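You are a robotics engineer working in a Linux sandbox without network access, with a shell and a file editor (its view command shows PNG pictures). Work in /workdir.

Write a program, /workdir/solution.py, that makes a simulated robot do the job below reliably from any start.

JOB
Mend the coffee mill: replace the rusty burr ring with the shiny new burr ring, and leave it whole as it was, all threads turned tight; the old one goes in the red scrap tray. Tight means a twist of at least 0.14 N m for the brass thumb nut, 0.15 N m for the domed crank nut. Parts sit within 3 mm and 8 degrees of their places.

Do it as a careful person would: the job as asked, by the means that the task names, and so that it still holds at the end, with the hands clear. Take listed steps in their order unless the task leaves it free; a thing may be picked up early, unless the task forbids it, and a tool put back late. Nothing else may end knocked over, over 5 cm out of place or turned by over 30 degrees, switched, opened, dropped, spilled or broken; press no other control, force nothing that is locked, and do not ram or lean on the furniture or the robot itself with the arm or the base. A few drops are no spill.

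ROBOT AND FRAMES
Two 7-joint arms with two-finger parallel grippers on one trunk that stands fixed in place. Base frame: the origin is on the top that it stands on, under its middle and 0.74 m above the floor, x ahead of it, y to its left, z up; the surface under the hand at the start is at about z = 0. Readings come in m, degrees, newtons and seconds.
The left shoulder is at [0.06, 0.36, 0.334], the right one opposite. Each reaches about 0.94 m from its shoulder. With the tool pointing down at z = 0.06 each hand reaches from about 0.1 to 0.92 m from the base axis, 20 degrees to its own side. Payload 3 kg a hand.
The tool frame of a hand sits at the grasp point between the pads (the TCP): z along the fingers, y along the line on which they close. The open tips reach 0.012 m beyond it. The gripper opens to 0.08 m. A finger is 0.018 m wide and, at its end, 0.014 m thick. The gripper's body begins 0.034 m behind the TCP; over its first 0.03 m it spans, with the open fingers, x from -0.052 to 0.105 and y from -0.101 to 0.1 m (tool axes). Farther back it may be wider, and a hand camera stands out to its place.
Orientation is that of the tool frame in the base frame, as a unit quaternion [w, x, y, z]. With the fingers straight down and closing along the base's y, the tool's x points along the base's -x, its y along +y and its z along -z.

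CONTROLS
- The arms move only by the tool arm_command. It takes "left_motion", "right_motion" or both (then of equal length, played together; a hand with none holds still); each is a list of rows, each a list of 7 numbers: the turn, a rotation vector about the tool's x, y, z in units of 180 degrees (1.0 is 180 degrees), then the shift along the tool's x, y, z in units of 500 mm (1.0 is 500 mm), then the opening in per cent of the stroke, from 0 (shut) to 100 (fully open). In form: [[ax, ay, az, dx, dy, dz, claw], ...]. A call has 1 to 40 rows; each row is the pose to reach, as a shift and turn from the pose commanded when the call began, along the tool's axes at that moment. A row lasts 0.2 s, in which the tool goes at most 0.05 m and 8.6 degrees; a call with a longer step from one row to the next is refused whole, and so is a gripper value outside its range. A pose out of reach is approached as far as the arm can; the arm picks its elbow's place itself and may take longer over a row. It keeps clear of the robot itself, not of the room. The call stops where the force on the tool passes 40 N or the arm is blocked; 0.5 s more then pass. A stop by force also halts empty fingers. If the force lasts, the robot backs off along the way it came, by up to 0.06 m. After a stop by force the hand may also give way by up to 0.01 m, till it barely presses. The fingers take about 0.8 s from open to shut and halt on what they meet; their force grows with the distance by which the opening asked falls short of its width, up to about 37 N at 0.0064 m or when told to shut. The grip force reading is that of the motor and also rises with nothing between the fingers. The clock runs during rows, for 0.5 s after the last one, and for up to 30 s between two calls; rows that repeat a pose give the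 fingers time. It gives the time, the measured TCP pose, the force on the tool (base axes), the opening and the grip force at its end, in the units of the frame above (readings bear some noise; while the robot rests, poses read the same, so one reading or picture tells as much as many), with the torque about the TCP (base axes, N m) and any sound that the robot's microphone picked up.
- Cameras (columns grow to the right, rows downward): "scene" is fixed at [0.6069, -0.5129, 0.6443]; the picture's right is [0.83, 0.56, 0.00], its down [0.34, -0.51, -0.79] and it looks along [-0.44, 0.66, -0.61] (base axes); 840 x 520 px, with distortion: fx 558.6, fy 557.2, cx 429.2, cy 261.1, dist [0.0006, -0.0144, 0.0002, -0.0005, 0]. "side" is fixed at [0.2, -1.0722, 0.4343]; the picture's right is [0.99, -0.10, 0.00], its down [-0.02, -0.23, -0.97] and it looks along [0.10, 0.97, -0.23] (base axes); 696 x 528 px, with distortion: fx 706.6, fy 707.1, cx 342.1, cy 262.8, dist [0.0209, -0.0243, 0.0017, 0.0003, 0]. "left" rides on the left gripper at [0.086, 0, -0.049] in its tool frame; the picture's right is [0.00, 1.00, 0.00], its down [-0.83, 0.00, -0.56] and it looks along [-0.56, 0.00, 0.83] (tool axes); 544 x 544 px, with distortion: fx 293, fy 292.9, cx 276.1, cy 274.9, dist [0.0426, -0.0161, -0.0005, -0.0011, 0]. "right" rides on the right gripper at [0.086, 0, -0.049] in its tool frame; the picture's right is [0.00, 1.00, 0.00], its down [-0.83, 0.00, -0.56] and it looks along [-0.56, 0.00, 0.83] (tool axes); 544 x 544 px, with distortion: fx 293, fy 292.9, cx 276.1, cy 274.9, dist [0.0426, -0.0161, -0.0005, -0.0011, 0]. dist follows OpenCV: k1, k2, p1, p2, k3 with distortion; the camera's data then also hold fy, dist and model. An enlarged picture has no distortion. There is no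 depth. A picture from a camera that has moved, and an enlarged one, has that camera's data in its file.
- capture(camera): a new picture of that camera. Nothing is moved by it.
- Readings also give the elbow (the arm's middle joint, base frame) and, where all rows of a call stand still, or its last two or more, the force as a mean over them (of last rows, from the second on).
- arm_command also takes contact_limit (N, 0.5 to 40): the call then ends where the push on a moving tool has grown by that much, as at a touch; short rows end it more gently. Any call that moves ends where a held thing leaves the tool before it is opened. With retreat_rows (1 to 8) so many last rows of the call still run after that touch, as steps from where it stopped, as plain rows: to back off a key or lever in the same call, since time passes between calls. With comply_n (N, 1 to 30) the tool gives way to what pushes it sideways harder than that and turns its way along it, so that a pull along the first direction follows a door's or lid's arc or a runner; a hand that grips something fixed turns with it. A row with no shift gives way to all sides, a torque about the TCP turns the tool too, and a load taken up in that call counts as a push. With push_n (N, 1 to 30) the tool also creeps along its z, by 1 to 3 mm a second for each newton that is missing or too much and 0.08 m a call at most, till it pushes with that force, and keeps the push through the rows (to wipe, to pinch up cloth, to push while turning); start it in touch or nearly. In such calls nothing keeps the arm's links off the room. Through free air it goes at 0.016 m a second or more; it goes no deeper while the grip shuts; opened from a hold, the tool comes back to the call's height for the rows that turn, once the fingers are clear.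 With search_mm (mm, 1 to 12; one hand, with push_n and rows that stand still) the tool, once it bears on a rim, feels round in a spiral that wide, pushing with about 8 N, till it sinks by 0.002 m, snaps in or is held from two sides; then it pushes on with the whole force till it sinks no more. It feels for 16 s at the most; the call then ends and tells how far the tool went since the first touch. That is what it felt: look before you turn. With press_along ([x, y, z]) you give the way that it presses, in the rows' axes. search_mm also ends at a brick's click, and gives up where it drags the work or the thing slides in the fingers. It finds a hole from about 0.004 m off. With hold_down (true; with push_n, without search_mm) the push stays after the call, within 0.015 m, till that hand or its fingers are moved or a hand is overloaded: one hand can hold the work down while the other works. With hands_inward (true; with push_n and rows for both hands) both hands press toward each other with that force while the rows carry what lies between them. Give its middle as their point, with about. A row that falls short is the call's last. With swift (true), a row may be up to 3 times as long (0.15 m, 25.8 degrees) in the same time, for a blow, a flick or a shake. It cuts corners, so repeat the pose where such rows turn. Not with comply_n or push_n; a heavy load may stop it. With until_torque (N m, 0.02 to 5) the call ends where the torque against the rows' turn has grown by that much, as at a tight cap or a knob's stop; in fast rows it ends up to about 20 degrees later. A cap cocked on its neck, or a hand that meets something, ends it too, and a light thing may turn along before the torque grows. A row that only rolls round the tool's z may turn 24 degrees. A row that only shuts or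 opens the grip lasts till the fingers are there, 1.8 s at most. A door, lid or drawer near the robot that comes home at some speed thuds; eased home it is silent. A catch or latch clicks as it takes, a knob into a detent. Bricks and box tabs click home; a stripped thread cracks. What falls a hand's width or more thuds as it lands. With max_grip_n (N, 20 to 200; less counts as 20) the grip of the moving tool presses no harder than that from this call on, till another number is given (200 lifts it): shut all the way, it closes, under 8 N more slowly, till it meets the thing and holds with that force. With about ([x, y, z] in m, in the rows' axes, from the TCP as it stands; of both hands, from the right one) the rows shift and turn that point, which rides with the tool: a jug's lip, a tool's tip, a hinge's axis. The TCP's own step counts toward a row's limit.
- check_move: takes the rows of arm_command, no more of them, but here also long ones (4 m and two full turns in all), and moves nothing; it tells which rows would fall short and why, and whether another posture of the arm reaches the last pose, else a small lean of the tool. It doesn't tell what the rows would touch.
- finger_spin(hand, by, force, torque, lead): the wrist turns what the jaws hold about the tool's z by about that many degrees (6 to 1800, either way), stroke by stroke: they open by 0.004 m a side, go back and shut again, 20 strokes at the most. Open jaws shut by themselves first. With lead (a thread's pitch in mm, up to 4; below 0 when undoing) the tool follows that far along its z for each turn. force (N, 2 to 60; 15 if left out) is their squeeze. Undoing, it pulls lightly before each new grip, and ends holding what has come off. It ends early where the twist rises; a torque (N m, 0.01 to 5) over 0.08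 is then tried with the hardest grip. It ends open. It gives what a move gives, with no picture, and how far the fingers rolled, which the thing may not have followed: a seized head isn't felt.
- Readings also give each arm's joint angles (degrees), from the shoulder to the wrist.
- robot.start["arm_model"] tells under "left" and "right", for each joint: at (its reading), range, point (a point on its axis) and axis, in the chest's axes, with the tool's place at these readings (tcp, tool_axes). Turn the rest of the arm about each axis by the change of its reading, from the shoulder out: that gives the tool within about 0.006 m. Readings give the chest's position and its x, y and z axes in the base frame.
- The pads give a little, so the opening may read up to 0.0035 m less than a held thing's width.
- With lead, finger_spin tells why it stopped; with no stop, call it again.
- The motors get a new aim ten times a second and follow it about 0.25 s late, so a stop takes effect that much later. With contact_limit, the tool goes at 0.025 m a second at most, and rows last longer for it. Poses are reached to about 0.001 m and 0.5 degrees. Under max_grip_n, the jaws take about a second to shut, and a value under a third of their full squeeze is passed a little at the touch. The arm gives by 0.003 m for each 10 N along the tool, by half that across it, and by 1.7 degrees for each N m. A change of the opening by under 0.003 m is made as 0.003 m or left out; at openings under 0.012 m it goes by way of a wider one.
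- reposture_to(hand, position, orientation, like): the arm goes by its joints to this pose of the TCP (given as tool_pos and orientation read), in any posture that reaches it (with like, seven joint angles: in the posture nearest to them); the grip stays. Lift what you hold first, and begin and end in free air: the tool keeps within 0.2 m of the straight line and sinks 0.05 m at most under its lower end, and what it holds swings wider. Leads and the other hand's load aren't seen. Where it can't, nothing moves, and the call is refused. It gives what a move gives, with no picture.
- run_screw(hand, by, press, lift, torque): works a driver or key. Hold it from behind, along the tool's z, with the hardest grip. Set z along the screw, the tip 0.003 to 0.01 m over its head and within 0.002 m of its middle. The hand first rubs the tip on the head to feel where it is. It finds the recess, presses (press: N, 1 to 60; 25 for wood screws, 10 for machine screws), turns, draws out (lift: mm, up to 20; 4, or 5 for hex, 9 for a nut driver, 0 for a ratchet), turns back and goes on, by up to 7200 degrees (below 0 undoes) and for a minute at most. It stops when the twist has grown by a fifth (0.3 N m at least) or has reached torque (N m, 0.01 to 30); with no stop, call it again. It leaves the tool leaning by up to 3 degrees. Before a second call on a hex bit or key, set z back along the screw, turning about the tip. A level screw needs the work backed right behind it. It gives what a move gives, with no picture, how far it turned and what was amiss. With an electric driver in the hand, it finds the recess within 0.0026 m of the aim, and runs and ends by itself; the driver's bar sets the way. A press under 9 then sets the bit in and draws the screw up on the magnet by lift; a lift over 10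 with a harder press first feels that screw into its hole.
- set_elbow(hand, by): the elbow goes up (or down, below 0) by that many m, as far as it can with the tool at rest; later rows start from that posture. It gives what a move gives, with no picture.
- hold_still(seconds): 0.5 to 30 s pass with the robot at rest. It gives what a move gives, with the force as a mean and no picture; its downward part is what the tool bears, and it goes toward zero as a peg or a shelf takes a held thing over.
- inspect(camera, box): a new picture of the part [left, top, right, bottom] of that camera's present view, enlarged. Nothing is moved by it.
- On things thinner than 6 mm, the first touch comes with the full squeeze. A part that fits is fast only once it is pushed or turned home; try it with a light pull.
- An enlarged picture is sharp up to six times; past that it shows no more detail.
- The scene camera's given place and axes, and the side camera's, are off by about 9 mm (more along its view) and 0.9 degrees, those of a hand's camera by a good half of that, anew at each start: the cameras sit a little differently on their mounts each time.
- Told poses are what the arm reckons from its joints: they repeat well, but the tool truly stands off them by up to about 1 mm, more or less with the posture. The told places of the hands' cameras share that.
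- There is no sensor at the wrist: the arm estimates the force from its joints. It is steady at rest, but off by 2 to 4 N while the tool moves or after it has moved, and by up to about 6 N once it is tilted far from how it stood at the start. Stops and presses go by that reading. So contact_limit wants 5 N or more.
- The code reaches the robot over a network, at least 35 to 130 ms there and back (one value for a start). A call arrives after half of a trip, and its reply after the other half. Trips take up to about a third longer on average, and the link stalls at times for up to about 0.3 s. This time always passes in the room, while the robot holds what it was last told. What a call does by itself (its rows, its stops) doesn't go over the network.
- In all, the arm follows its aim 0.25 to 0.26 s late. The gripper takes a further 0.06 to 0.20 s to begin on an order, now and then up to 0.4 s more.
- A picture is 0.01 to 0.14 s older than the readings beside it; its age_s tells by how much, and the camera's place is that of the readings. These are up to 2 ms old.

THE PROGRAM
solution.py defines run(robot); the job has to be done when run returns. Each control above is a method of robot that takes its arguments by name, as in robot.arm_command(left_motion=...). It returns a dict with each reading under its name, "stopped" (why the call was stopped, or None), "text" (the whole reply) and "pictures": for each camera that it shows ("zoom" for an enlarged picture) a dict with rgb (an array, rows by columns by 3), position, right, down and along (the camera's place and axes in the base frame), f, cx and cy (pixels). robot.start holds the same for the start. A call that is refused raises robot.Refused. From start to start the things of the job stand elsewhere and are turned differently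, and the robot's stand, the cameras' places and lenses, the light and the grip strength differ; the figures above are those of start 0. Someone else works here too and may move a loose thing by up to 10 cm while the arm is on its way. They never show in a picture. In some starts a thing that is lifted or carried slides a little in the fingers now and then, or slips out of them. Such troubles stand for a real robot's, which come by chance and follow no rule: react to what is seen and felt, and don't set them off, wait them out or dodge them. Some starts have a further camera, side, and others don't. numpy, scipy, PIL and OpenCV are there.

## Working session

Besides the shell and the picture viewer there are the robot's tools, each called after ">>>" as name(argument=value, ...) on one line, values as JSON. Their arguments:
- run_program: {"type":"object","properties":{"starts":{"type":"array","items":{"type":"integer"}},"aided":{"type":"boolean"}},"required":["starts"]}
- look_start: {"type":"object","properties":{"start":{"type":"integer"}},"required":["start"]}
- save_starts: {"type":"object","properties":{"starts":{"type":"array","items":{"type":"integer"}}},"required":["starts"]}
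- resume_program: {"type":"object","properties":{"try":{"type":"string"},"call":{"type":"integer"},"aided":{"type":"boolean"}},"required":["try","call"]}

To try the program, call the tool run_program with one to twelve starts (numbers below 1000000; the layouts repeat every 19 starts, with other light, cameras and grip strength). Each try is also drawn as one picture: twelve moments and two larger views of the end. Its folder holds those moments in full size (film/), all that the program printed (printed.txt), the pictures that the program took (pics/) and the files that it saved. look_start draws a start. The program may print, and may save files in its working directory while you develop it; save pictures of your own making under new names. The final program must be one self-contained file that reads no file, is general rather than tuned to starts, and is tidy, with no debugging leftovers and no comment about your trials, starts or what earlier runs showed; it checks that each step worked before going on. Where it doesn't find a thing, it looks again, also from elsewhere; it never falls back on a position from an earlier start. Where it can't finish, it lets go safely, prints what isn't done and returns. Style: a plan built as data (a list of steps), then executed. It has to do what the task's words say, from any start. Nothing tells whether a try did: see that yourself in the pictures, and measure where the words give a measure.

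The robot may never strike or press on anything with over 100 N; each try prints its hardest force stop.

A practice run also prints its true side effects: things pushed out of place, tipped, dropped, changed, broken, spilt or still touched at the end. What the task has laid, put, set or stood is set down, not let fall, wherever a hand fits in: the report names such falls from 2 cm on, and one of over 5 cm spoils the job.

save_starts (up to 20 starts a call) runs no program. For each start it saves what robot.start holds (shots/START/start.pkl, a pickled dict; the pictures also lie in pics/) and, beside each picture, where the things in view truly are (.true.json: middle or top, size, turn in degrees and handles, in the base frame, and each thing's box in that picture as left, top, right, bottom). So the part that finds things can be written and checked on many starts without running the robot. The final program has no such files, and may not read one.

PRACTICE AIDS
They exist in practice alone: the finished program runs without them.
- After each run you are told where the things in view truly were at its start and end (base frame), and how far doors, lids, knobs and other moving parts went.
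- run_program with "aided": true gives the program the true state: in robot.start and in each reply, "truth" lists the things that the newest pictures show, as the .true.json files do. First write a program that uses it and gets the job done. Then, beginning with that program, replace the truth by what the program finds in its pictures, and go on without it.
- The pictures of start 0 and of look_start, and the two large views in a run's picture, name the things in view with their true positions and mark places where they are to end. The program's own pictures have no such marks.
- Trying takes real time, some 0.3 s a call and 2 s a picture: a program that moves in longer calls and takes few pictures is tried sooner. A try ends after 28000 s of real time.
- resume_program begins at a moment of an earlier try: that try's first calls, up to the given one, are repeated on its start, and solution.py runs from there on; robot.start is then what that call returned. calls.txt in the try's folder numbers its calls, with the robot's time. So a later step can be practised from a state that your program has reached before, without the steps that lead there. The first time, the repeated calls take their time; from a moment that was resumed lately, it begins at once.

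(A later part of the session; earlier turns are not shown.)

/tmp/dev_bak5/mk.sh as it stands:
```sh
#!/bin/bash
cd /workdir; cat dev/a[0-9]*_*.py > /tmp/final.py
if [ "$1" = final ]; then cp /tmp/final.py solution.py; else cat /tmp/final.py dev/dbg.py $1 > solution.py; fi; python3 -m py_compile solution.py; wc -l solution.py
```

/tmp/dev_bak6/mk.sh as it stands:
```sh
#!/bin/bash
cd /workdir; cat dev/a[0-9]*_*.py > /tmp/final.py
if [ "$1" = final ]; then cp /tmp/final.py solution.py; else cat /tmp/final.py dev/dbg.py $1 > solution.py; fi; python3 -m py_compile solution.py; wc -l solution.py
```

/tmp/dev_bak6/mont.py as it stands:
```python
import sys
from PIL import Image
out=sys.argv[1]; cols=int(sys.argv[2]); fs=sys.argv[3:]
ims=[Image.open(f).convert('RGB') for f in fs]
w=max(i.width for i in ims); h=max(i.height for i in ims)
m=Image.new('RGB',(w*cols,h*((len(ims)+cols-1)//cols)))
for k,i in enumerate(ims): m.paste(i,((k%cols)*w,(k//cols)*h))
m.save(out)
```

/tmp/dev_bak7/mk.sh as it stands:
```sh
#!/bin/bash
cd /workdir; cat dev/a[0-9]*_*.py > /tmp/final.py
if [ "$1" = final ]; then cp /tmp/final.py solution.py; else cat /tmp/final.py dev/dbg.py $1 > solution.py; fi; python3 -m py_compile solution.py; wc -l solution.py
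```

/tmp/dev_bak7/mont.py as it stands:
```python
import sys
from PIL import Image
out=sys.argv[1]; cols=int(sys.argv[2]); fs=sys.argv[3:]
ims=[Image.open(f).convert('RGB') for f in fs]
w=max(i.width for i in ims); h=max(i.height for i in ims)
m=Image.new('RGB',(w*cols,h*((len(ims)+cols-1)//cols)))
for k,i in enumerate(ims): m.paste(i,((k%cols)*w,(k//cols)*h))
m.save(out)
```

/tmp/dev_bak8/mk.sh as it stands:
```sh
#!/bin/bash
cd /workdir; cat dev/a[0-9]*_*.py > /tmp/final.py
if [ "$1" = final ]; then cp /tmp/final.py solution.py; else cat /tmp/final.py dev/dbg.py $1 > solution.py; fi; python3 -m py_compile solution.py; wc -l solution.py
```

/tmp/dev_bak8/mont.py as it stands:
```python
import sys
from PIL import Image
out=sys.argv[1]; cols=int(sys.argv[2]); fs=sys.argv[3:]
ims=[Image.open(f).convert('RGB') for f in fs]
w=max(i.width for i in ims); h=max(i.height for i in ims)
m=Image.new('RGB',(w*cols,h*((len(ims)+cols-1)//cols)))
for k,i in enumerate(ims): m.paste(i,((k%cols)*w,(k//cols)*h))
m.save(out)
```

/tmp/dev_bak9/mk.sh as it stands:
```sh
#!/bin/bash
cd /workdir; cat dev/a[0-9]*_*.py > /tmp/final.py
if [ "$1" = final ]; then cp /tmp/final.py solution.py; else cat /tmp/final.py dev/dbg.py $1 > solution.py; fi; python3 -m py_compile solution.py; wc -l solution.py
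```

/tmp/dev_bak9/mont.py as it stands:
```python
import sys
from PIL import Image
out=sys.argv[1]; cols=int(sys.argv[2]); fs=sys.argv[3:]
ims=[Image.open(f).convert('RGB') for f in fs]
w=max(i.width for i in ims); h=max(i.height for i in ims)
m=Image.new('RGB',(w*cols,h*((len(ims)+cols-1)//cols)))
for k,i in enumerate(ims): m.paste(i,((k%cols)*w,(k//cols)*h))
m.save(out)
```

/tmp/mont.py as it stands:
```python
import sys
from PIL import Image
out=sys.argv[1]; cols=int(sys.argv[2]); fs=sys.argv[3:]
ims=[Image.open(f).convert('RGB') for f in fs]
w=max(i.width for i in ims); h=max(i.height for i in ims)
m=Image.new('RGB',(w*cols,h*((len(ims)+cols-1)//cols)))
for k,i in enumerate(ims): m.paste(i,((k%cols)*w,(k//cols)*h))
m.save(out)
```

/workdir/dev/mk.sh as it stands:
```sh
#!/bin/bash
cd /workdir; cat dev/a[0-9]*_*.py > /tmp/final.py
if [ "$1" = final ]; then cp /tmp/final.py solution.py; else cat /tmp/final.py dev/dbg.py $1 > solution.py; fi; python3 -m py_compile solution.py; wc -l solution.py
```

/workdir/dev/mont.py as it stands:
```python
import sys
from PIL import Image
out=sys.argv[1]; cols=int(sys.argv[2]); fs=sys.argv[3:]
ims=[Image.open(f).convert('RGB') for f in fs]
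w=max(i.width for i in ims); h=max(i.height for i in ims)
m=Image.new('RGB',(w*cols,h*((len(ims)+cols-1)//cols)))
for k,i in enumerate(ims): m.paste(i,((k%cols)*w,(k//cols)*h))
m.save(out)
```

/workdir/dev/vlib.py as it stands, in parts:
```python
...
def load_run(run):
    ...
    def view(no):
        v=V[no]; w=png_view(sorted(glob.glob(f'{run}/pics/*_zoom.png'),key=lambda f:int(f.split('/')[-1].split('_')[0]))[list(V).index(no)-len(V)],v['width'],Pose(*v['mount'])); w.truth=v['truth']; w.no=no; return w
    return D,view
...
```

>>> run_program(starts=[245,246,247,248,249,250,251,252,253,254])

```text
start 245: the program ran to its end; ended at 1293 s after 639 calls; force stops 0; side effects: none; picture: runs/076_start245/film.png
truly, at the start (base frame, m): coffee mill box middle [0.351, 0.201, 0.087], turned -64.0 degrees; grounds drawer middle [0.337, 0.194, 0.031], turned -64.0 degrees; shiny new burr ring middle [0.193, 0.226, 0.011], turned 117.0 degrees; copper hopper middle [0.351, 0.201, 0.118], turned -19.0 degrees; mill crank middle [0.369, 0.165, 0.166], turned -64.0 degrees; brass thumb nut middle [0.415, 0.179, 0.103], turned -64.0 degrees; brass thumb nut middle [0.287, 0.223, 0.103], turned -64.0 degrees; domed crank nut middle [0.351, 0.201, 0.171], turned -64.0 degrees; rusty burr ring middle [0.351, 0.201, 0.093], turned -64.0 degrees; scrap top [0.298, -0.017, 0.004], turned -142.0 degrees; leaflet middle [0.617, 0.144, 0.133], turned -99.0 degrees; red scrap tray middle [0.298, -0.017, 0.011], turned -142.0 degrees
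truly, at the end (base frame, m): coffee mill box middle [0.347, 0.203, 0.087], turned -66.0 degrees; grounds drawer middle [0.334, 0.196, 0.031], turned -66.0 degrees; shiny new burr ring middle [0.347, 0.203, 0.093], turned -65.0 degrees; copper hopper middle [0.348, 0.203, 0.118], turned -21.0 degrees; mill crank middle [0.364, 0.166, 0.166], turned -65.0 degrees; brass thumb nut middle [0.411, 0.179, 0.103], turned 62.0 degrees; brass thumb nut middle [0.283, 0.227, 0.103], turned -134.0 degrees; domed crank nut middle [0.347, 0.203, 0.17], turned -146.0 degrees; rusty burr ring middle [0.297, -0.017, 0.015], turned -60.0 degrees; scrap top [0.298, -0.017, 0.004], turned -142.0 degrees
To fit the new burr ring: the fingers missed the new burr ring
The mill is mended.

start 246: the program ran to its end; ended at 1298 s after 650 calls; force stops 0; side effects: none; picture: runs/076_start246/film.png
truly, at the start (base frame, m): coffee mill box middle [0.225, 0.08, 0.087], turned -120.0 degrees; grounds drawer middle [0.211, 0.088, 0.031], turned -120.0 degrees; shiny new burr ring middle [0.059, 0.176, 0.011], turned -91.0 degrees; copper hopper middle [0.225, 0.08, 0.118], turned -75.0 degrees; mill crank middle [0.204, 0.045, 0.166], turned -120.0 degrees; brass thumb nut middle [0.242, 0.014, 0.103], turned -120.0 degrees; brass thumb nut middle [0.208, 0.146, 0.103], turned -120.0 degrees; domed crank nut middle [0.225, 0.08, 0.171], turned -120.0 degrees; scrap top [0.377, -0.211, 0.004], turned -104.0 degrees; leaflet middle [0.587, 0.038, 0.133], turned -90.0 degrees; red scrap tray middle [0.377, -0.211, 0.011], turned -104.0 degrees
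truly, at the end (base frame, m): coffee mill box middle [0.224, 0.078, 0.087], turned -121.0 degrees; grounds drawer middle [0.21, 0.087, 0.031], turned -121.0 degrees; shiny new burr ring middle [0.223, 0.078, 0.093], turned 59.0 degrees; copper hopper middle [0.223, 0.078, 0.118], turned -76.0 degrees; mill crank middle [0.202, 0.044, 0.165], turned -122.0 degrees; brass thumb nut middle [0.24, 0.012, 0.103], turned 168.0 degrees; brass thumb nut middle [0.207, 0.144, 0.103], turned -113.0 degrees; domed crank nut middle [0.224, 0.078, 0.17], turned 152.0 degrees; rusty burr ring middle [0.377, -0.212, 0.015], turned -150.0 degrees; scrap top [0.377, -0.211, 0.004], turned -104.0 degrees
To screw on the second thumb nut: the fingers missed the second thumb nut
The mill is mended.

start 247: the program ran to its end; ended at 1321 s after 656 calls; force stops 0; side effects: none; picture: runs/076_start247/film.png
truly, at the start (base frame, m): coffee mill box middle [0.241, 0.198, 0.087], turned -144.0 degrees; grounds drawer middle [0.231, 0.211, 0.031], turned -144.0 degrees; shiny new burr ring middle [0.106, 0.12, 0.011], turned -4.0 degrees; copper hopper middle [0.241, 0.198, 0.118], turned -99.0 degrees; mill crank middle [0.208, 0.175, 0.166], turned -144.0 degrees; brass thumb nut middle [0.23, 0.131, 0.103], turned -144.0 degrees; brass thumb nut middle [0.252, 0.266, 0.103], turned -144.0 degrees; domed crank nut middle [0.241, 0.198, 0.171], turned -144.0 degrees; rusty burr ring middle [0.241, 0.198, 0.093], turned -144.0 degrees; scrap top [0.283, -0.126, 0.004], turned -125.0 degrees; leaflet middle [0.587, 0.307, 0.133], turned -70.0 degrees
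truly, at the end (base frame, m): coffee mill box middle [0.239, 0.199, 0.087], turned -144.0 degrees; grounds drawer middle [0.229, 0.213, 0.031], turned -144.0 degrees; shiny new burr ring middle [0.238, 0.199, 0.093], turned 36.0 degrees; copper hopper middle [0.239, 0.199, 0.118], turned -98.0 degrees; mill crank middle [0.206, 0.175, 0.166], turned -144.0 degrees; brass thumb nut middle [0.228, 0.132, 0.103], turned 166.0 degrees; brass thumb nut middle [0.249, 0.266, 0.103], turned -126.0 degrees; domed crank nut middle [0.239, 0.199, 0.17], turned 120.0 degrees; rusty burr ring middle [0.283, -0.124, 0.015], turned 150.0 degrees; scrap top [0.283, -0.126, 0.004], turned -125.0 degrees
To screw on the second thumb nut: the fingers missed the second thumb nut
The mill is mended.

start 248: the program ran to its end; ended at 1338 s after 672 calls; force stops 0; side effects: none; picture: runs/076_start248/film.png
truly, at the start (base frame, m): coffee mill box middle [0.21, 0.128, 0.087], turned -113.0 degrees; grounds drawer middle [0.195, 0.134, 0.031], turned -113.0 degrees; shiny new burr ring middle [0.19, -0.068, 0.011], turned -121.0 degrees; copper hopper middle [0.21, 0.128, 0.118], turned -68.0 degrees; mill crank middle [0.194, 0.091, 0.166], turned -113.0 degrees; brass thumb nut middle [0.235, 0.065, 0.103], turned -113.0 degrees; brass thumb nut middle [0.184, 0.191, 0.103], turned -113.0 degrees; domed crank nut middle [0.21, 0.128, 0.171], turned -113.0 degrees; scrap top [0.334, -0.085, 0.004], turned 10.0 degrees; leaflet middle [0.653, 0.033, 0.133], turned -90.0 degrees
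truly, at the end (base frame, m): coffee mill box middle [0.208, 0.128, 0.087], turned -113.0 degrees; grounds drawer middle [0.194, 0.134, 0.031], turned -113.0 degrees; shiny new burr ring middle [0.208, 0.128, 0.093], turned -112.0 degrees; copper hopper middle [0.208, 0.128, 0.118], turned -68.0 degrees; mill crank middle [0.193, 0.09, 0.166], turned -112.0 degrees; brass thumb nut middle [0.234, 0.065, 0.103], turned -165.0 degrees; brass thumb nut middle [0.182, 0.191, 0.103], turned -159.0 degrees; domed crank nut middle [0.208, 0.128, 0.17], turned 141.0 degrees; rusty burr ring middle [0.333, -0.085, 0.015], turned -90.0 degrees; scrap top [0.334, -0.085, 0.004], turned 10.0 degrees
To take off the first thumb nut: the first thumb nut is not held as it was
To fit the new burr ring: the new burr ring is not where it was
The mill is mended.

start 249: the program ran to its end; ended at 1363 s after 680 calls; force stops 0; side effects: none; picture: runs/076_start249/film.png
truly, at the start (base frame, m): coffee mill box middle [0.399, 0.042, 0.087], turned -89.0 degrees; grounds drawer middle [0.383, 0.042, 0.031], turned -89.0 degrees; shiny new burr ring middle [0.293, -0.081, 0.011], turned -68.0 degrees; copper hopper middle [0.399, 0.042, 0.118], turned -44.0 degrees; mill crank middle [0.4, 0.002, 0.166], turned -89.0 degrees; brass thumb nut middle [0.448, -0.005, 0.103], turned -89.0 degrees; brass thumb nut middle [0.35, 0.089, 0.103], turned -89.0 degrees; domed crank nut middle [0.399, 0.042, 0.171], turned -89.0 degrees; rusty burr ring middle [0.399, 0.042, 0.093], turned -89.0 degrees; scrap top [0.176, -0.129, 0.004], turned -72.0 degrees; leaflet middle [0.603, 0.057, 0.133], turned -86.0 degrees
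truly, at the end (base frame, m): coffee mill box middle [0.44, -0.096, 0.096], turned -128.0 degrees; grounds drawer middle [0.384, -0.062, 0.041], turned -129.0 degrees; shiny new burr ring middle [0.441, -0.095, 0.102], turned 52.0 degrees; copper hopper middle [0.442, -0.092, 0.126], turned -82.0 degrees; mill crank middle [0.196, 0.136, 0.019], turned -60.0 degrees; brass thumb nut middle [0.45, -0.161, 0.119], turned 158.0 degrees; brass thumb nut middle [0.256, 0.184, 0.008], turned 161.0 degrees; domed crank nut middle [0.407, -0.142, 0.01], turned -159.0 degrees; rusty burr ring middle [0.174, -0.13, 0.015], turned -150.0 degrees; scrap top [0.176, -0.129, 0.004], turned -72.0 degrees; leaflet middle [0.612, 0.056, 0.133], turned -85.0 degrees; red scrap tray middle [0.176, -0.129, 0.011], turned -72.0 degrees
To screw on the first thumb nut: the first thumb nut is not on its seat
To screw on the first thumb nut: the right arm was stopped: stopped in row 3 (right hand): the held thing left the tool; the commanded pose is now the measured one
To screw on the first thumb nut: the first thumb nut is not where it was
To screw on the first thumb nut: the first thumb nut has moved
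To screw on the first thumb nut: the coffee mill is not where it was
To screw on the first thumb nut: the first thumb nut has moved
To screw on the first thumb nut: the right arm was stopped: stopped in row 11 (right hand): the force on the tool changed by as much as was asked; the commanded pose now lies on the row's line, as far along as the tool got
To screw on the first thumb nut: the right arm was stopped: stopped in row 11 (right hand): the force on the tool changed by as much as was asked; the commanded pose now lies on the row's line, as far along as the tool got
Not done: screw on the first thumb nut; screw on the second thumb nut; stand the mill as it stood; fit the crank; screw on the domed nut; turn the crank back; tighten the domed nut; square up the crank; see that the rusty burr ring is in the tray

start 250: the program ran to its end; ended at 1207 s after 589 calls; force stops 0; side effects: none; picture: runs/076_start250/film.png
truly, at the start (base frame, m): coffee mill box middle [0.275, 0.17, 0.087], turned -64.0 degrees; grounds drawer middle [0.26, 0.163, 0.031], turned -64.0 degrees; shiny new burr ring middle [0.262, -0.001, 0.011], turned 11.0 degrees; copper hopper middle [0.275, 0.17, 0.118], turned -19.0 degrees; mill crank middle [0.292, 0.134, 0.166], turned -64.0 degrees; brass thumb nut middle [0.339, 0.148, 0.103], turned -64.0 degrees; brass thumb nut middle [0.211, 0.192, 0.103], turned -64.0 degrees; domed crank nut middle [0.275, 0.17, 0.171], turned -64.0 degrees; rusty burr ring middle [0.275, 0.17, 0.093], turned -64.0 degrees; scrap top [0.176, -0.197, 0.004], turned -63.0 degrees; leaflet middle [0.49, 0.045, 0.133], turned -92.0 degrees
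truly, at the end (base frame, m): coffee mill box middle [0.274, 0.172, 0.087], turned -65.0 degrees; grounds drawer middle [0.26, 0.166, 0.031], turned -65.0 degrees; shiny new burr ring middle [0.274, 0.172, 0.093], turned 115.0 degrees; copper hopper middle [0.274, 0.173, 0.118], turned -19.0 degrees; mill crank middle [0.291, 0.135, 0.165], turned -65.0 degrees; brass thumb nut middle [0.338, 0.149, 0.103], turned -138.0 degrees; brass thumb nut middle [0.21, 0.195, 0.103], turned -110.0 degrees; domed crank nut middle [0.274, 0.172, 0.17], turned -82.0 degrees; rusty burr ring middle [0.176, -0.197, 0.015], turned 60.0 degrees; scrap top [0.176, -0.197, 0.004], turned -63.0 degrees
The mill is mended.

start 251: the program ran to its end; ended at 1354 s after 669 calls; force stops 1, the hardest at 40 N; side effects: none; picture: runs/076_start251/film.png
truly, at the start (base frame, m): coffee mill box middle [0.206, 0.02, 0.087], turned -76.0 degrees; grounds drawer middle [0.19, 0.016, 0.031], turned -76.0 degrees; shiny new burr ring middle [0.089, -0.128, 0.011], turned -68.0 degrees; copper hopper middle [0.206, 0.02, 0.118], turned -31.0 degrees; mill crank middle [0.216, -0.019, 0.166], turned -76.0 degrees; brass thumb nut middle [0.264, -0.015, 0.103], turned -76.0 degrees; brass thumb nut middle [0.148, 0.055, 0.103], turned -76.0 degrees; domed crank nut middle [0.206, 0.02, 0.171], turned -76.0 degrees; scrap top [0.331, -0.286, 0.004], turned -84.0 degrees; leaflet middle [0.554, 0.088, 0.133], turned -98.0 degrees; red scrap tray middle [0.331, -0.286, 0.011], turned -84.0 degrees
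truly, at the end (base frame, m): coffee mill box middle [0.206, 0.021, 0.087], turned -77.0 degrees; grounds drawer middle [0.192, 0.018, 0.031], turned -77.0 degrees; shiny new burr ring middle [0.206, 0.021, 0.093], turned -76.0 degrees; copper hopper middle [0.207, 0.021, 0.118], turned -31.0 degrees; mill crank middle [0.217, -0.018, 0.166], turned -75.0 degrees; brass thumb nut middle [0.264, -0.015, 0.103], turned -164.0 degrees; brass thumb nut middle [0.148, 0.057, 0.103], turned -127.0 degrees; domed crank nut middle [0.206, 0.021, 0.17], turned -52.0 degrees; rusty burr ring middle [0.33, -0.286, 0.015], turned -180.0 degrees; scrap top [0.331, -0.286, 0.004], turned -84.0 degrees
To screw on the domed nut: the domed nut is not where it was
The mill is mended.

start 252: the program ran to its end; ended at 1635 s after 839 calls; force stops 0; side effects: none; picture: runs/076_start252/film.png
truly, at the start (base frame, m): coffee mill box middle [0.13, 0.101, 0.087], turned -24.0 degrees; grounds drawer middle [0.122, 0.081, 0.031], turned -23.0 degrees; shiny new burr ring middle [0.306, 0.22, 0.011], turned -110.0 degrees; copper hopper middle [0.129, 0.102, 0.118], turned 21.0 degrees; mill crank middle [0.167, 0.087, 0.166], turned -21.0 degrees; brass thumb nut middle [0.193, 0.126, 0.103], turned -23.0 degrees; brass thumb nut middle [0.066, 0.076, 0.103], turned -23.0 degrees; domed crank nut middle [0.13, 0.101, 0.171], turned -23.0 degrees; rusty burr ring middle [0.129, 0.101, 0.093], turned -23.0 degrees; scrap top [0.32, 0.031, 0.004], turned -3.0 degrees; leaflet middle [0.6, 0.319, 0.133], turned -102.0 degrees; red scrap tray middle [0.32, 0.031, 0.011], turned -3.0 degrees
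truly, at the end (base frame, m): coffee mill box middle [0.128, 0.101, 0.087], turned -25.0 degrees; grounds drawer middle [0.12, 0.081, 0.031], turned -25.0 degrees; shiny new burr ring middle [0.129, 0.102, 0.093], turned 155.0 degrees; copper hopper middle [0.128, 0.102, 0.118], turned 20.0 degrees; mill crank middle [0.165, 0.085, 0.166], turned -24.0 degrees; brass thumb nut middle [0.192, 0.125, 0.103], turned -69.0 degrees; brass thumb nut middle [0.065, 0.078, 0.103], turned -139.0 degrees; domed crank nut middle [0.128, 0.101, 0.17], turned -49.0 degrees; rusty burr ring middle [0.317, 0.032, 0.015], turned -90.0 degrees; scrap top [0.32, 0.031, 0.004], turned -3.0 degrees
To take off the second thumb nut: the right arm was stopped: stopped in row 9 (right hand): the held thing left the tool; the commanded pose is now the measured one
To put the rusty burr ring in the tray: the right arm was stopped: stopped in row 5 (right hand): the held thing left the tool; the commanded pose is now the measured one
To screw on the domed nut: the right arm was stopped: stopped in row 3 (right hand): the held thing left the tool; the commanded pose is now the measured one
The mill is mended.

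start 253: the program ran to its end; ended at 1297 s after 620 calls; force stops 0; side effects: none; picture: runs/076_start253/film.png
truly, at the start (base frame, m): coffee mill box middle [0.272, 0.172, 0.087], turned -85.0 degrees; grounds drawer middle [0.256, 0.17, 0.031], turned -85.0 degrees; shiny new burr ring middle [0.055, 0.222, 0.011], turned -87.0 degrees; copper hopper middle [0.272, 0.172, 0.118], turned -40.0 degrees; mill crank middle [0.276, 0.131, 0.166], turned -85.0 degrees; brass thumb nut middle [0.324, 0.128, 0.103], turned -85.0 degrees; brass thumb nut middle [0.22, 0.216, 0.103], turned -85.0 degrees; domed crank nut middle [0.272, 0.172, 0.171], turned -85.0 degrees; rusty burr ring middle [0.272, 0.172, 0.093], turned -85.0 degrees; scrap top [0.276, -0.087, 0.004], turned -102.0 degrees; leaflet middle [0.596, 0.172, 0.133], turned -93.0 degrees
truly, at the end (base frame, m): coffee mill box middle [0.272, 0.175, 0.087], turned -85.0 degrees; grounds drawer middle [0.257, 0.175, 0.031], turned -86.0 degrees; shiny new burr ring middle [0.272, 0.176, 0.093], turned 95.0 degrees; copper hopper middle [0.273, 0.175, 0.118], turned -40.0 degrees; mill crank middle [0.277, 0.135, 0.166], turned -83.0 degrees; brass thumb nut middle [0.324, 0.131, 0.103], turned -159.0 degrees; brass thumb nut middle [0.22, 0.219, 0.103], turned -132.0 degrees; domed crank nut middle [0.272, 0.175, 0.17], turned 176.0 degrees; rusty burr ring middle [0.277, -0.086, 0.015], turned -180.0 degrees; scrap top [0.276, -0.087, 0.004], turned -102.0 degrees
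The mill is mended.

start 254: the program ran to its end; ended at 1211 s after 608 calls; force stops 1, the hardest at 40 N; side effects: none; picture: runs/076_start254/film.png
truly, at the start (base frame, m): coffee mill box middle [0.359, 0.208, 0.087], turned -77.0 degrees; grounds drawer middle [0.344, 0.204, 0.031], turned -77.0 degrees; shiny new burr ring middle [0.286, 0.073, 0.011], turned -162.0 degrees; copper hopper middle [0.359, 0.208, 0.118], turned -32.0 degrees; mill crank middle [0.368, 0.168, 0.166], turned -77.0 degrees; brass thumb nut middle [0.417, 0.171, 0.103], turned -77.0 degrees; brass thumb nut middle [0.302, 0.244, 0.103], turned -77.0 degrees; domed crank nut middle [0.359, 0.208, 0.171], turned -77.0 degrees; scrap top [0.138, 0.01, 0.004], turned 162.0 degrees; leaflet middle [0.587, 0.208, 0.133], turned -97.0 degrees
truly, at the end (base frame, m): coffee mill box middle [0.359, 0.209, 0.087], turned -77.0 degrees; grounds drawer middle [0.345, 0.206, 0.031], turned -77.0 degrees; shiny new burr ring middle [0.359, 0.209, 0.093], turned 104.0 degrees; copper hopper middle [0.359, 0.209, 0.118], turned -32.0 degrees; mill crank middle [0.368, 0.169, 0.166], turned -77.0 degrees; brass thumb nut middle [0.417, 0.173, 0.103], turned 148.0 degrees; brass thumb nut middle [0.301, 0.245, 0.103], turned -164.0 degrees; domed crank nut middle [0.359, 0.209, 0.17], turned 179.0 degrees; rusty burr ring middle [0.138, 0.01, 0.015], turned -90.0 degrees; scrap top [0.138, 0.01, 0.004], turned 162.0 degrees
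To fit the new burr ring: the new burr ring is not where it was
The mill is mended.
```

View /workdir/runs/076_start249/film.png

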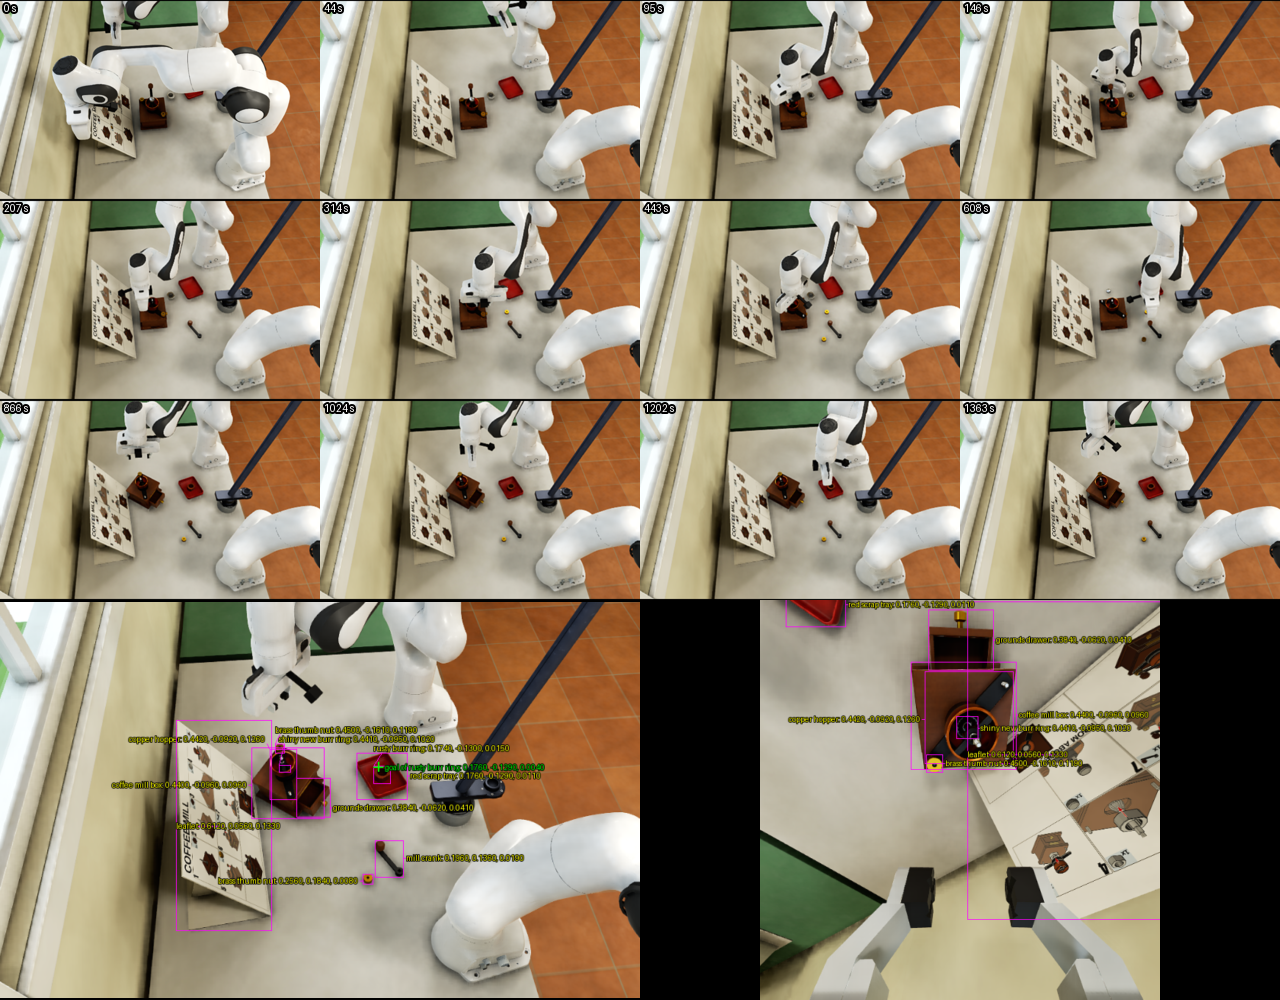

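```bash
cd /workdir; awk '$1>=300' runs/076_start249/calls.txt | awk '{printf "%s:%s:%s ", $1,$2,substr($4,1,3)}' | fold -w 220; echo; ls runs/076_start249/pics/*_zoom.png | sed 's/.*\///; s/_zoom.png//' | tr '\n' ' '
```

```text
300:596.5:arm 301:597.2:arm 302:598.2:arm 303:598.3:ins 304:599.7:arm 305:599.7:ins 306:599.8:ins 307:603.8:rep 308:604.5:arm 309:604.7:che 310:605.9:arm 311:607.6:arm 312:607.8:ins 313:609.2:arm 314:609.2:ins 315:610.2:
arm 316:611.0:arm 317:614.1:arm 318:615.3:arm 319:615.4:ins 320:617.0:arm 321:617.9:arm 322:619.4:arm 323:623.7:rep 324:624.5:arm 325:624.5:che 326:625.5:arm 327:625.6:ins 328:627.0:arm 329:627.0:ins 330:627.8:ins 331:62
9.4:arm 332:630.7:arm 333:632.9:arm 334:634.5:arm 335:636.0:arm 336:636.1:ins 337:649.0:arm 338:650.4:arm 339:651.2:arm 340:660.0:arm 341:660.8:arm 342:671.1:arm 343:671.9:arm 344:681.7:arm 345:682.5:arm 346:692.3:arm 34
7:693.1:arm 348:703.8:arm 349:704.6:arm 350:714.6:arm 351:715.4:arm 352:725.0:arm 353:725.8:arm 354:733.8:arm 355:734.5:arm 356:739.7:arm 357:740.5:arm 358:741.9:arm 359:742.6:arm 360:754.3:fin 361:755.6:arm 362:756.3:ar
m 363:758.7:arm 364:759.5:arm 365:760.4:arm 366:761.2:arm 367:762.5:arm 368:763.7:arm 369:764.7:arm 370:764.7:ins 371:766.1:arm 372:766.2:ins 373:766.3:ins 374:775.5:arm 375:777.3:arm 376:784.4:rep 377:785.2:arm 378:785.
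2:che 379:786.4:arm 380:787.4:arm 381:787.5:ins 382:790.7:arm 383:790.7:ins 384:822.2:rep 385:823.0:arm 386:823.0:che 387:824.2:arm 388:825.6:arm 389:825.7:ins 390:827.0:arm 391:827.1:ins 392:828.7:arm 393:829.5:arm 394:
832.6:arm 395:833.8:arm 396:833.9:ins 397:835.4:arm 398:836.3:arm 399:837.4:arm 400:838.1:arm 401:839.9:arm 402:844.6:rep 403:845.4:arm 404:845.5:che 405:847.0:arm 406:848.0:arm 407:848.1:ins 408:851.3:arm 409:851.3:ins 
410:863.4:rep 411:864.4:arm 412:864.4:che 413:865.2:arm 414:866.2:arm 415:866.2:ins 416:868.6:arm 417:868.7:ins 418:879.7:rep 419:880.5:arm 420:880.6:che 421:881.4:arm 422:881.4:ins 423:883.5:rep 424:884.3:arm 425:884.3:
che 426:885.1:arm 427:885.2:ins 428:887.6:rep 429:888.4:arm 430:888.5:che 431:889.2:arm 432:889.3:ins 433:892.5:rep 434:893.2:arm 435:893.3:che 436:894.1:arm 437:895.1:arm 438:895.1:ins 439:898.3:arm 440:898.4:ins 441:90
8.5:rep 442:909.3:arm 443:909.4:che 444:910.1:arm 445:911.1:arm 446:911.2:ins 447:914.4:arm 448:914.4:ins 449:928.2:rep 450:929.0:arm 451:929.0:che 452:929.8:arm 453:930.8:arm 454:930.9:ins 455:934.1:arm 456:934.1:ins 45
7:946.9:rep 458:947.7:arm 459:947.7:che 460:948.5:arm 461:949.5:arm 462:949.6:ins 463:952.8:arm 464:952.9:ins 465:958.1:rep 466:958.9:arm 467:959.0:che 468:959.7:arm 469:960.7:arm 470:960.8:ins 471:964.0:arm 472:964.0:in
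s 473:970.0:arm 474:971.7:rep 475:972.7:arm 476:972.7:che 477:973.5:arm 478:974.4:arm 479:974.5:ins 480:976.9:arm 481:977.0:ins 482:988.6:rep 483:989.4:arm 484:989.5:che 485:990.2:arm 486:991.2:arm 487:991.3:ins 488:994.
5:arm 489:994.6:ins 490:1004.8:rep 491:1005.5:arm 492:1005.6:che 493:1006.4:arm 494:1007.3:arm 495:1007.4:ins 496:1009.8:arm 497:1009.9:ins 498:1023.7:rep 499:1024.5:arm 500:1024.5:che 501:1025.3:arm 502:1026.3:arm 503:1
026.4:ins 504:1029.5:arm 505:1029.6:ins 506:1041.2:rep 507:1041.9:arm 508:1042.0:che 509:1043.2:arm 510:1044.6:arm 511:1044.7:ins 512:1048.5:arm 513:1050.1:arm 514:1051.1:arm 515:1056.5:rep 516:1057.3:arm 517:1057.3:che 
518:1058.9:arm 519:1059.9:arm 520:1060.0:ins 521:1063.1:arm 522:1063.2:ins 523:1076.1:rep 524:1076.8:arm 525:1076.9:che 526:1077.7:arm 527:1078.6:arm 528:1078.7:ins 529:1081.9:arm 530:1081.9:ins 531:1092.5:rep 532:1093.3
:arm 533:1093.4:che 534:1094.2:arm 535:1094.2:ins 536:1096.1:rep 537:1096.9:arm 538:1097.0:che 539:1097.7:arm 540:1097.8:ins 541:1100.2:rep 542:1101.0:arm 543:1101.1:che 544:1101.9:arm 545:1101.9:ins 546:1105.0:rep 547:1
105.8:arm 548:1105.9:che 549:1106.7:arm 550:1107.6:arm 551:1107.7:ins 552:1110.8:arm 553:1110.9:ins 554:1121.8:rep 555:1122.6:arm 556:1122.7:che 557:1123.4:arm 558:1124.4:arm 559:1124.5:ins 560:1127.7:arm 561:1127.7:ins 
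562:1141.1:rep 563:1141.9:arm 564:1142.0:che 565:1142.7:arm 566:1143.7:arm 567:1143.8:ins 568:1147.0:arm 569:1147.2:ins 570:1157.7:rep 571:1158.5:arm 572:1158.5:che 573:1159.3:arm 574:1160.4:arm 575:1160.5:ins 576:1163.7
:arm 577:1163.7:ins 578:1170.2:rep 579:1171.0:arm 580:1171.0:che 581:1171.8:arm 582:1172.8:arm 583:1173.0:ins 584:1176.2:arm 585:1176.2:ins 586:1189.3:rep 587:1190.1:arm 588:1190.1:che 589:1190.9:arm 590:1191.9:arm 591:1
191.9:ins 592:1194.3:arm 593:1194.4:ins 594:1202.5:rep 595:1203.2:arm 596:1203.3:che 597:1204.0:arm 598:1205.1:arm 599:1205.2:ins 600:1208.3:arm 601:1208.4:ins 602:1220.0:rep 603:1220.8:arm 604:1220.8:che 605:1221.6:arm 
606:1222.6:arm 607:1222.7:ins 608:1225.8:arm 609:1225.9:ins 610:1240.4:rep 611:1241.2:arm 612:1241.2:che 613:1242.0:arm 614:1243.0:arm 615:1243.0:ins 616:1246.2:arm 617:1246.3:ins 618:1274.4:rep 619:1275.2:arm 620:1275.2
:che 621:1276.0:arm 622:1277.4:arm 623:1277.4:ins 624:1280.8:arm 625:1282.3:arm 626:1283.3:arm 627:1291.5:rep 628:1292.3:arm 629:1292.3:che 630:1293.3:arm 631:1293.4:ins 632:1297.7:arm 633:1299.4:arm 634:1301.9:rep 635:1
302.7:arm 636:1302.7:che 637:1303.5:arm 638:1303.6:ins 639:1307.3:rep 640:1308.0:arm 641:1308.1:che 642:1308.9:arm 643:1309.0:ins 644:1310.3:rep 645:1311.1:arm 646:1311.2:che 647:1311.9:arm 648:1312.0:ins 649:1319.8:rep 
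650:1320.6:arm 651:1320.6:che 652:1321.8:arm 653:1323.2:arm 654:1323.2:ins 655:1326.4:arm 656:1328.0:arm 657:1329.0:arm 658:1332.8:rep 659:1333.6:arm 660:1333.7:che 661:1334.7:arm 662:1334.7:ins 663:1339.5:arm 664:1340.2
:arm 665:1343.0:arm 666:1343.9:arm 667:1345.5:arm 668:1346.5:arm 669:1348.7:rep 670:1349.5:arm 671:1349.5:che 672:1350.5:arm 673:1350.5:ins 674:1355.3:arm 675:1356.0:arm 676:1358.8:arm 677:1359.7:arm 678:1361.3:arm 679:1
362.3:arm 680:1363.4:arm 
009 015 021 028 030 032 040 045 051 053 078 086 093 100 102 109 117 124 130 132 155 162 169 175 177 201 209 215 221 223 230 237 244 250 255 261 270 271 277 284 290 298 299 309 310 316 318 323 332 334 335 344 346 347 354 356 361 369 371 372 378 415 417 418 427 429 436 438 443 454 456 463 465 470 475 480 486 488 494 497 503 505 511 513 519 522 529 531 537 539 545 547 554 556 562 571 573 580 582 587 592 597 603 605 611 613 620 622 628 630 636 638 644 646 653 655 661 663 669 671 678 686 693 698 703 709 717 729 
```

```bash
cd /workdir; P=runs/076_start249/pics; python3 dev/mont.py /tmp/m.png 3 $P/378_zoom.png $P/415_zoom.png $P/417_zoom.png $P/418_zoom.png $P/427_zoom.png $P/429_zoom.png $P/436_zoom.png $P/438_zoom.png $P/443_zoom.png; python3 -c "
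from PIL import Image; im=Image.open('/tmp/m.png'); im.resize((1400,1400)).save('/tmp/m.png')"
```

```text
(no output)
```

View /tmp/m.png

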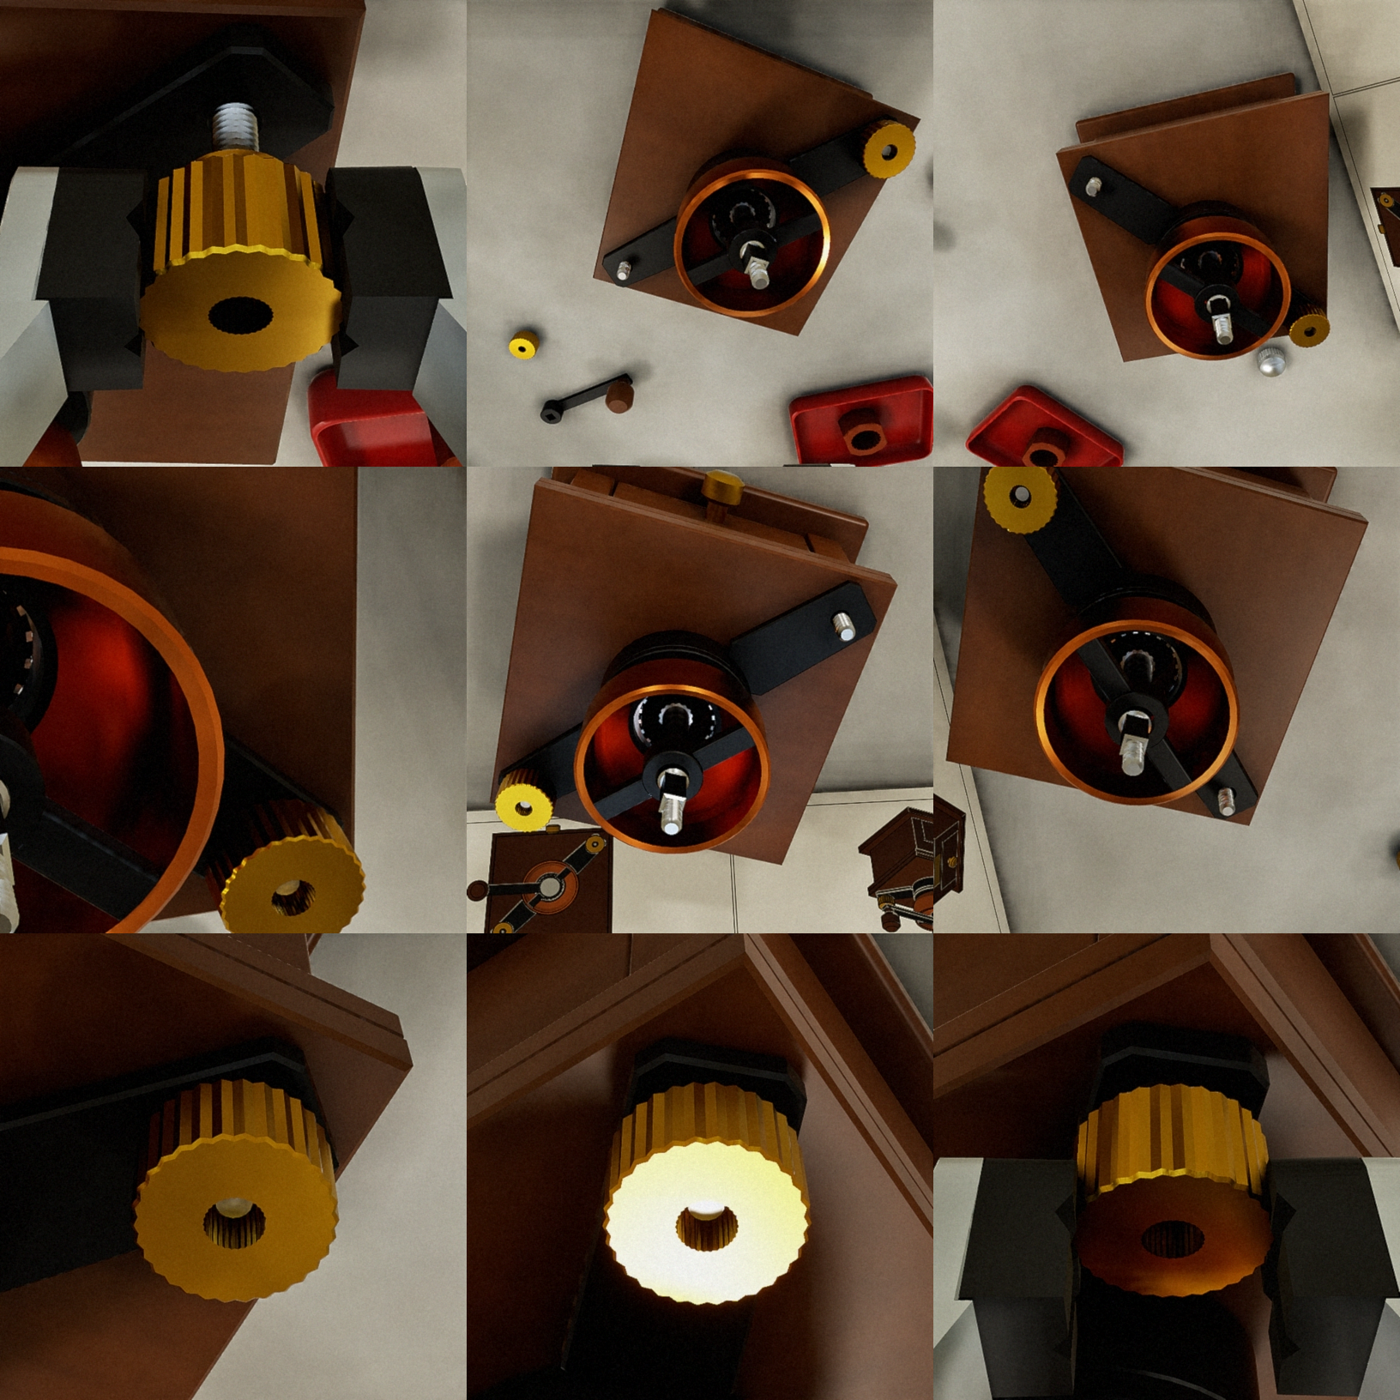

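```bash
cd /workdir; bash dev/mk.sh
```

```text
2145 solution.py
```

>>> run_program(starts=[249,251,254], aided=true)

```text
start 249: the program ran to its end; ended at 1149 s after 571 calls; force stops 0; side effects: none; picture: runs/077_start249/film.png
truly, at the start (base frame, m): coffee mill box middle [0.399, 0.042, 0.087], turned -89.0 degrees; grounds drawer middle [0.383, 0.042, 0.031], turned -89.0 degrees; shiny new burr ring middle [0.293, -0.081, 0.011], turned -68.0 degrees; copper hopper middle [0.399, 0.042, 0.118], turned -44.0 degrees; mill crank middle [0.4, 0.002, 0.166], turned -89.0 degrees; brass thumb nut middle [0.448, -0.005, 0.103], turned -89.0 degrees; brass thumb nut middle [0.35, 0.089, 0.103], turned -89.0 degrees; domed crank nut middle [0.399, 0.042, 0.171], turned -89.0 degrees; rusty burr ring middle [0.399, 0.042, 0.093], turned -89.0 degrees; scrap top [0.176, -0.129, 0.004], turned -72.0 degrees; leaflet middle [0.603, 0.057, 0.133], turned -86.0 degrees
truly, at the end (base frame, m): coffee mill box middle [0.398, 0.045, 0.087], turned -89.0 degrees; grounds drawer middle [0.384, 0.045, 0.031], turned -89.0 degrees; shiny new burr ring middle [0.398, 0.045, 0.093], turned 91.0 degrees; copper hopper middle [0.399, 0.045, 0.118], turned -44.0 degrees; mill crank middle [0.399, 0.005, 0.165], turned -88.0 degrees; brass thumb nut middle [0.447, -0.002, 0.103], turned -180.0 degrees; brass thumb nut middle [0.349, 0.092, 0.103], turned -155.0 degrees; domed crank nut middle [0.398, 0.045, 0.17], turned -176.0 degrees; rusty burr ring middle [0.174, -0.129, 0.015], turned -90.0 degrees; scrap top [0.176, -0.129, 0.004], turned -72.0 degrees
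The mill is mended.

start 251: the program ran to its end; ended at 1689 s after 895 calls; force stops 1, the hardest at 40 N; side effects: none; picture: runs/077_start251/film.png
truly, at the start (base frame, m): coffee mill box middle [0.206, 0.02, 0.087], turned -76.0 degrees; grounds drawer middle [0.19, 0.016, 0.031], turned -76.0 degrees; shiny new burr ring middle [0.089, -0.128, 0.011], turned -68.0 degrees; copper hopper middle [0.206, 0.02, 0.118], turned -31.0 degrees; mill crank middle [0.216, -0.019, 0.166], turned -76.0 degrees; brass thumb nut middle [0.264, -0.015, 0.103], turned -76.0 degrees; brass thumb nut middle [0.148, 0.055, 0.103], turned -76.0 degrees; domed crank nut middle [0.206, 0.02, 0.171], turned -76.0 degrees; scrap top [0.331, -0.286, 0.004], turned -84.0 degrees; leaflet middle [0.554, 0.088, 0.133], turned -98.0 degrees; red scrap tray middle [0.331, -0.286, 0.011], turned -84.0 degrees
truly, at the end (base frame, m): coffee mill box middle [0.205, 0.019, 0.087], turned -74.0 degrees; grounds drawer middle [0.191, 0.015, 0.031], turned -73.0 degrees; shiny new burr ring middle [0.205, 0.019, 0.093], turned 106.0 degrees; copper hopper middle [0.205, 0.019, 0.118], turned -28.0 degrees; mill crank middle [0.217, -0.02, 0.166], turned -73.0 degrees; brass thumb nut middle [0.265, -0.014, 0.103], turned -149.0 degrees; brass thumb nut middle [0.146, 0.051, 0.103], turned -163.0 degrees; domed crank nut middle [0.205, 0.019, 0.17], turned 71.0 degrees; rusty burr ring middle [0.33, -0.285, 0.015], turned -180.0 degrees; scrap top [0.331, -0.286, 0.004], turned -84.0 degrees
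To screw on the domed nut: the domed nut is not where it was
The mill is mended.

start 254: the program ran to its end; ended at 2286 s after 1308 calls; force stops 0; side effects: none; picture: runs/077_start254/film.png
truly, at the start (base frame, m): coffee mill box middle [0.359, 0.208, 0.087], turned -77.0 degrees; grounds drawer middle [0.344, 0.204, 0.031], turned -77.0 degrees; shiny new burr ring middle [0.286, 0.073, 0.011], turned -162.0 degrees; copper hopper middle [0.359, 0.208, 0.118], turned -32.0 degrees; mill crank middle [0.368, 0.168, 0.166], turned -77.0 degrees; brass thumb nut middle [0.417, 0.171, 0.103], turned -77.0 degrees; brass thumb nut middle [0.302, 0.244, 0.103], turned -77.0 degrees; domed crank nut middle [0.359, 0.208, 0.171], turned -77.0 degrees; scrap top [0.138, 0.01, 0.004], turned 162.0 degrees; leaflet middle [0.587, 0.208, 0.133], turned -97.0 degrees
truly, at the end (base frame, m): coffee mill box middle [0.356, 0.208, 0.087], turned -77.0 degrees; grounds drawer middle [0.341, 0.204, 0.031], turned -77.0 degrees; shiny new burr ring middle [0.356, 0.208, 0.093], turned 104.0 degrees; copper hopper middle [0.357, 0.208, 0.118], turned -32.0 degrees; mill crank middle [0.502, -0.442, -0.01], turned -107.0 degrees; brass thumb nut middle [0.413, 0.171, 0.103], turned -98.0 degrees; brass thumb nut middle [0.299, 0.244, 0.103], turned -122.0 degrees; domed crank nut middle [0.34, -0.032, 0.01], turned -126.0 degrees; rusty burr ring middle [0.137, 0.01, 0.015], turned -90.0 degrees; scrap top [0.138, 0.01, 0.004], turned 162.0 degrees
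To take off the second thumb nut: the right arm was stopped: stopped (right hand): the held thing left the tool; the commanded pose is now the measured one
To put the rusty burr ring in the tray: the right arm was stopped: stopped in row 2 (right hand): the held thing left the tool; the commanded pose is now the measured one
To fit the hopper: the hopper is not where it was
To screw on the first thumb nut: the right arm was stopped: stopped (right hand): the held thing left the tool; the commanded pose is now the measured one
To fit the crank: the right arm was stopped: stopped in row 5 (right hand): the held thing left the tool; the commanded pose is now the measured one
To fit the crank: the crank is not where it was
To fit the crank: the crank is not where it was
To fit the crank: the crank is not where it was
To fit the crank: the crank is not where it was
To fit the crank: the crank was not found
To fit the crank: the right arm was stopped: stopped in row 13 (right hand): the force on the tool changed by as much as was asked; the commanded pose now lies on the row's line, as far along as the tool got
To fit the crank: the crank was not found
Not done: fit the crank; screw on the domed nut; turn the crank back; tighten the domed nut; square up the crank; see that the rusty burr ring is in the tray
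```

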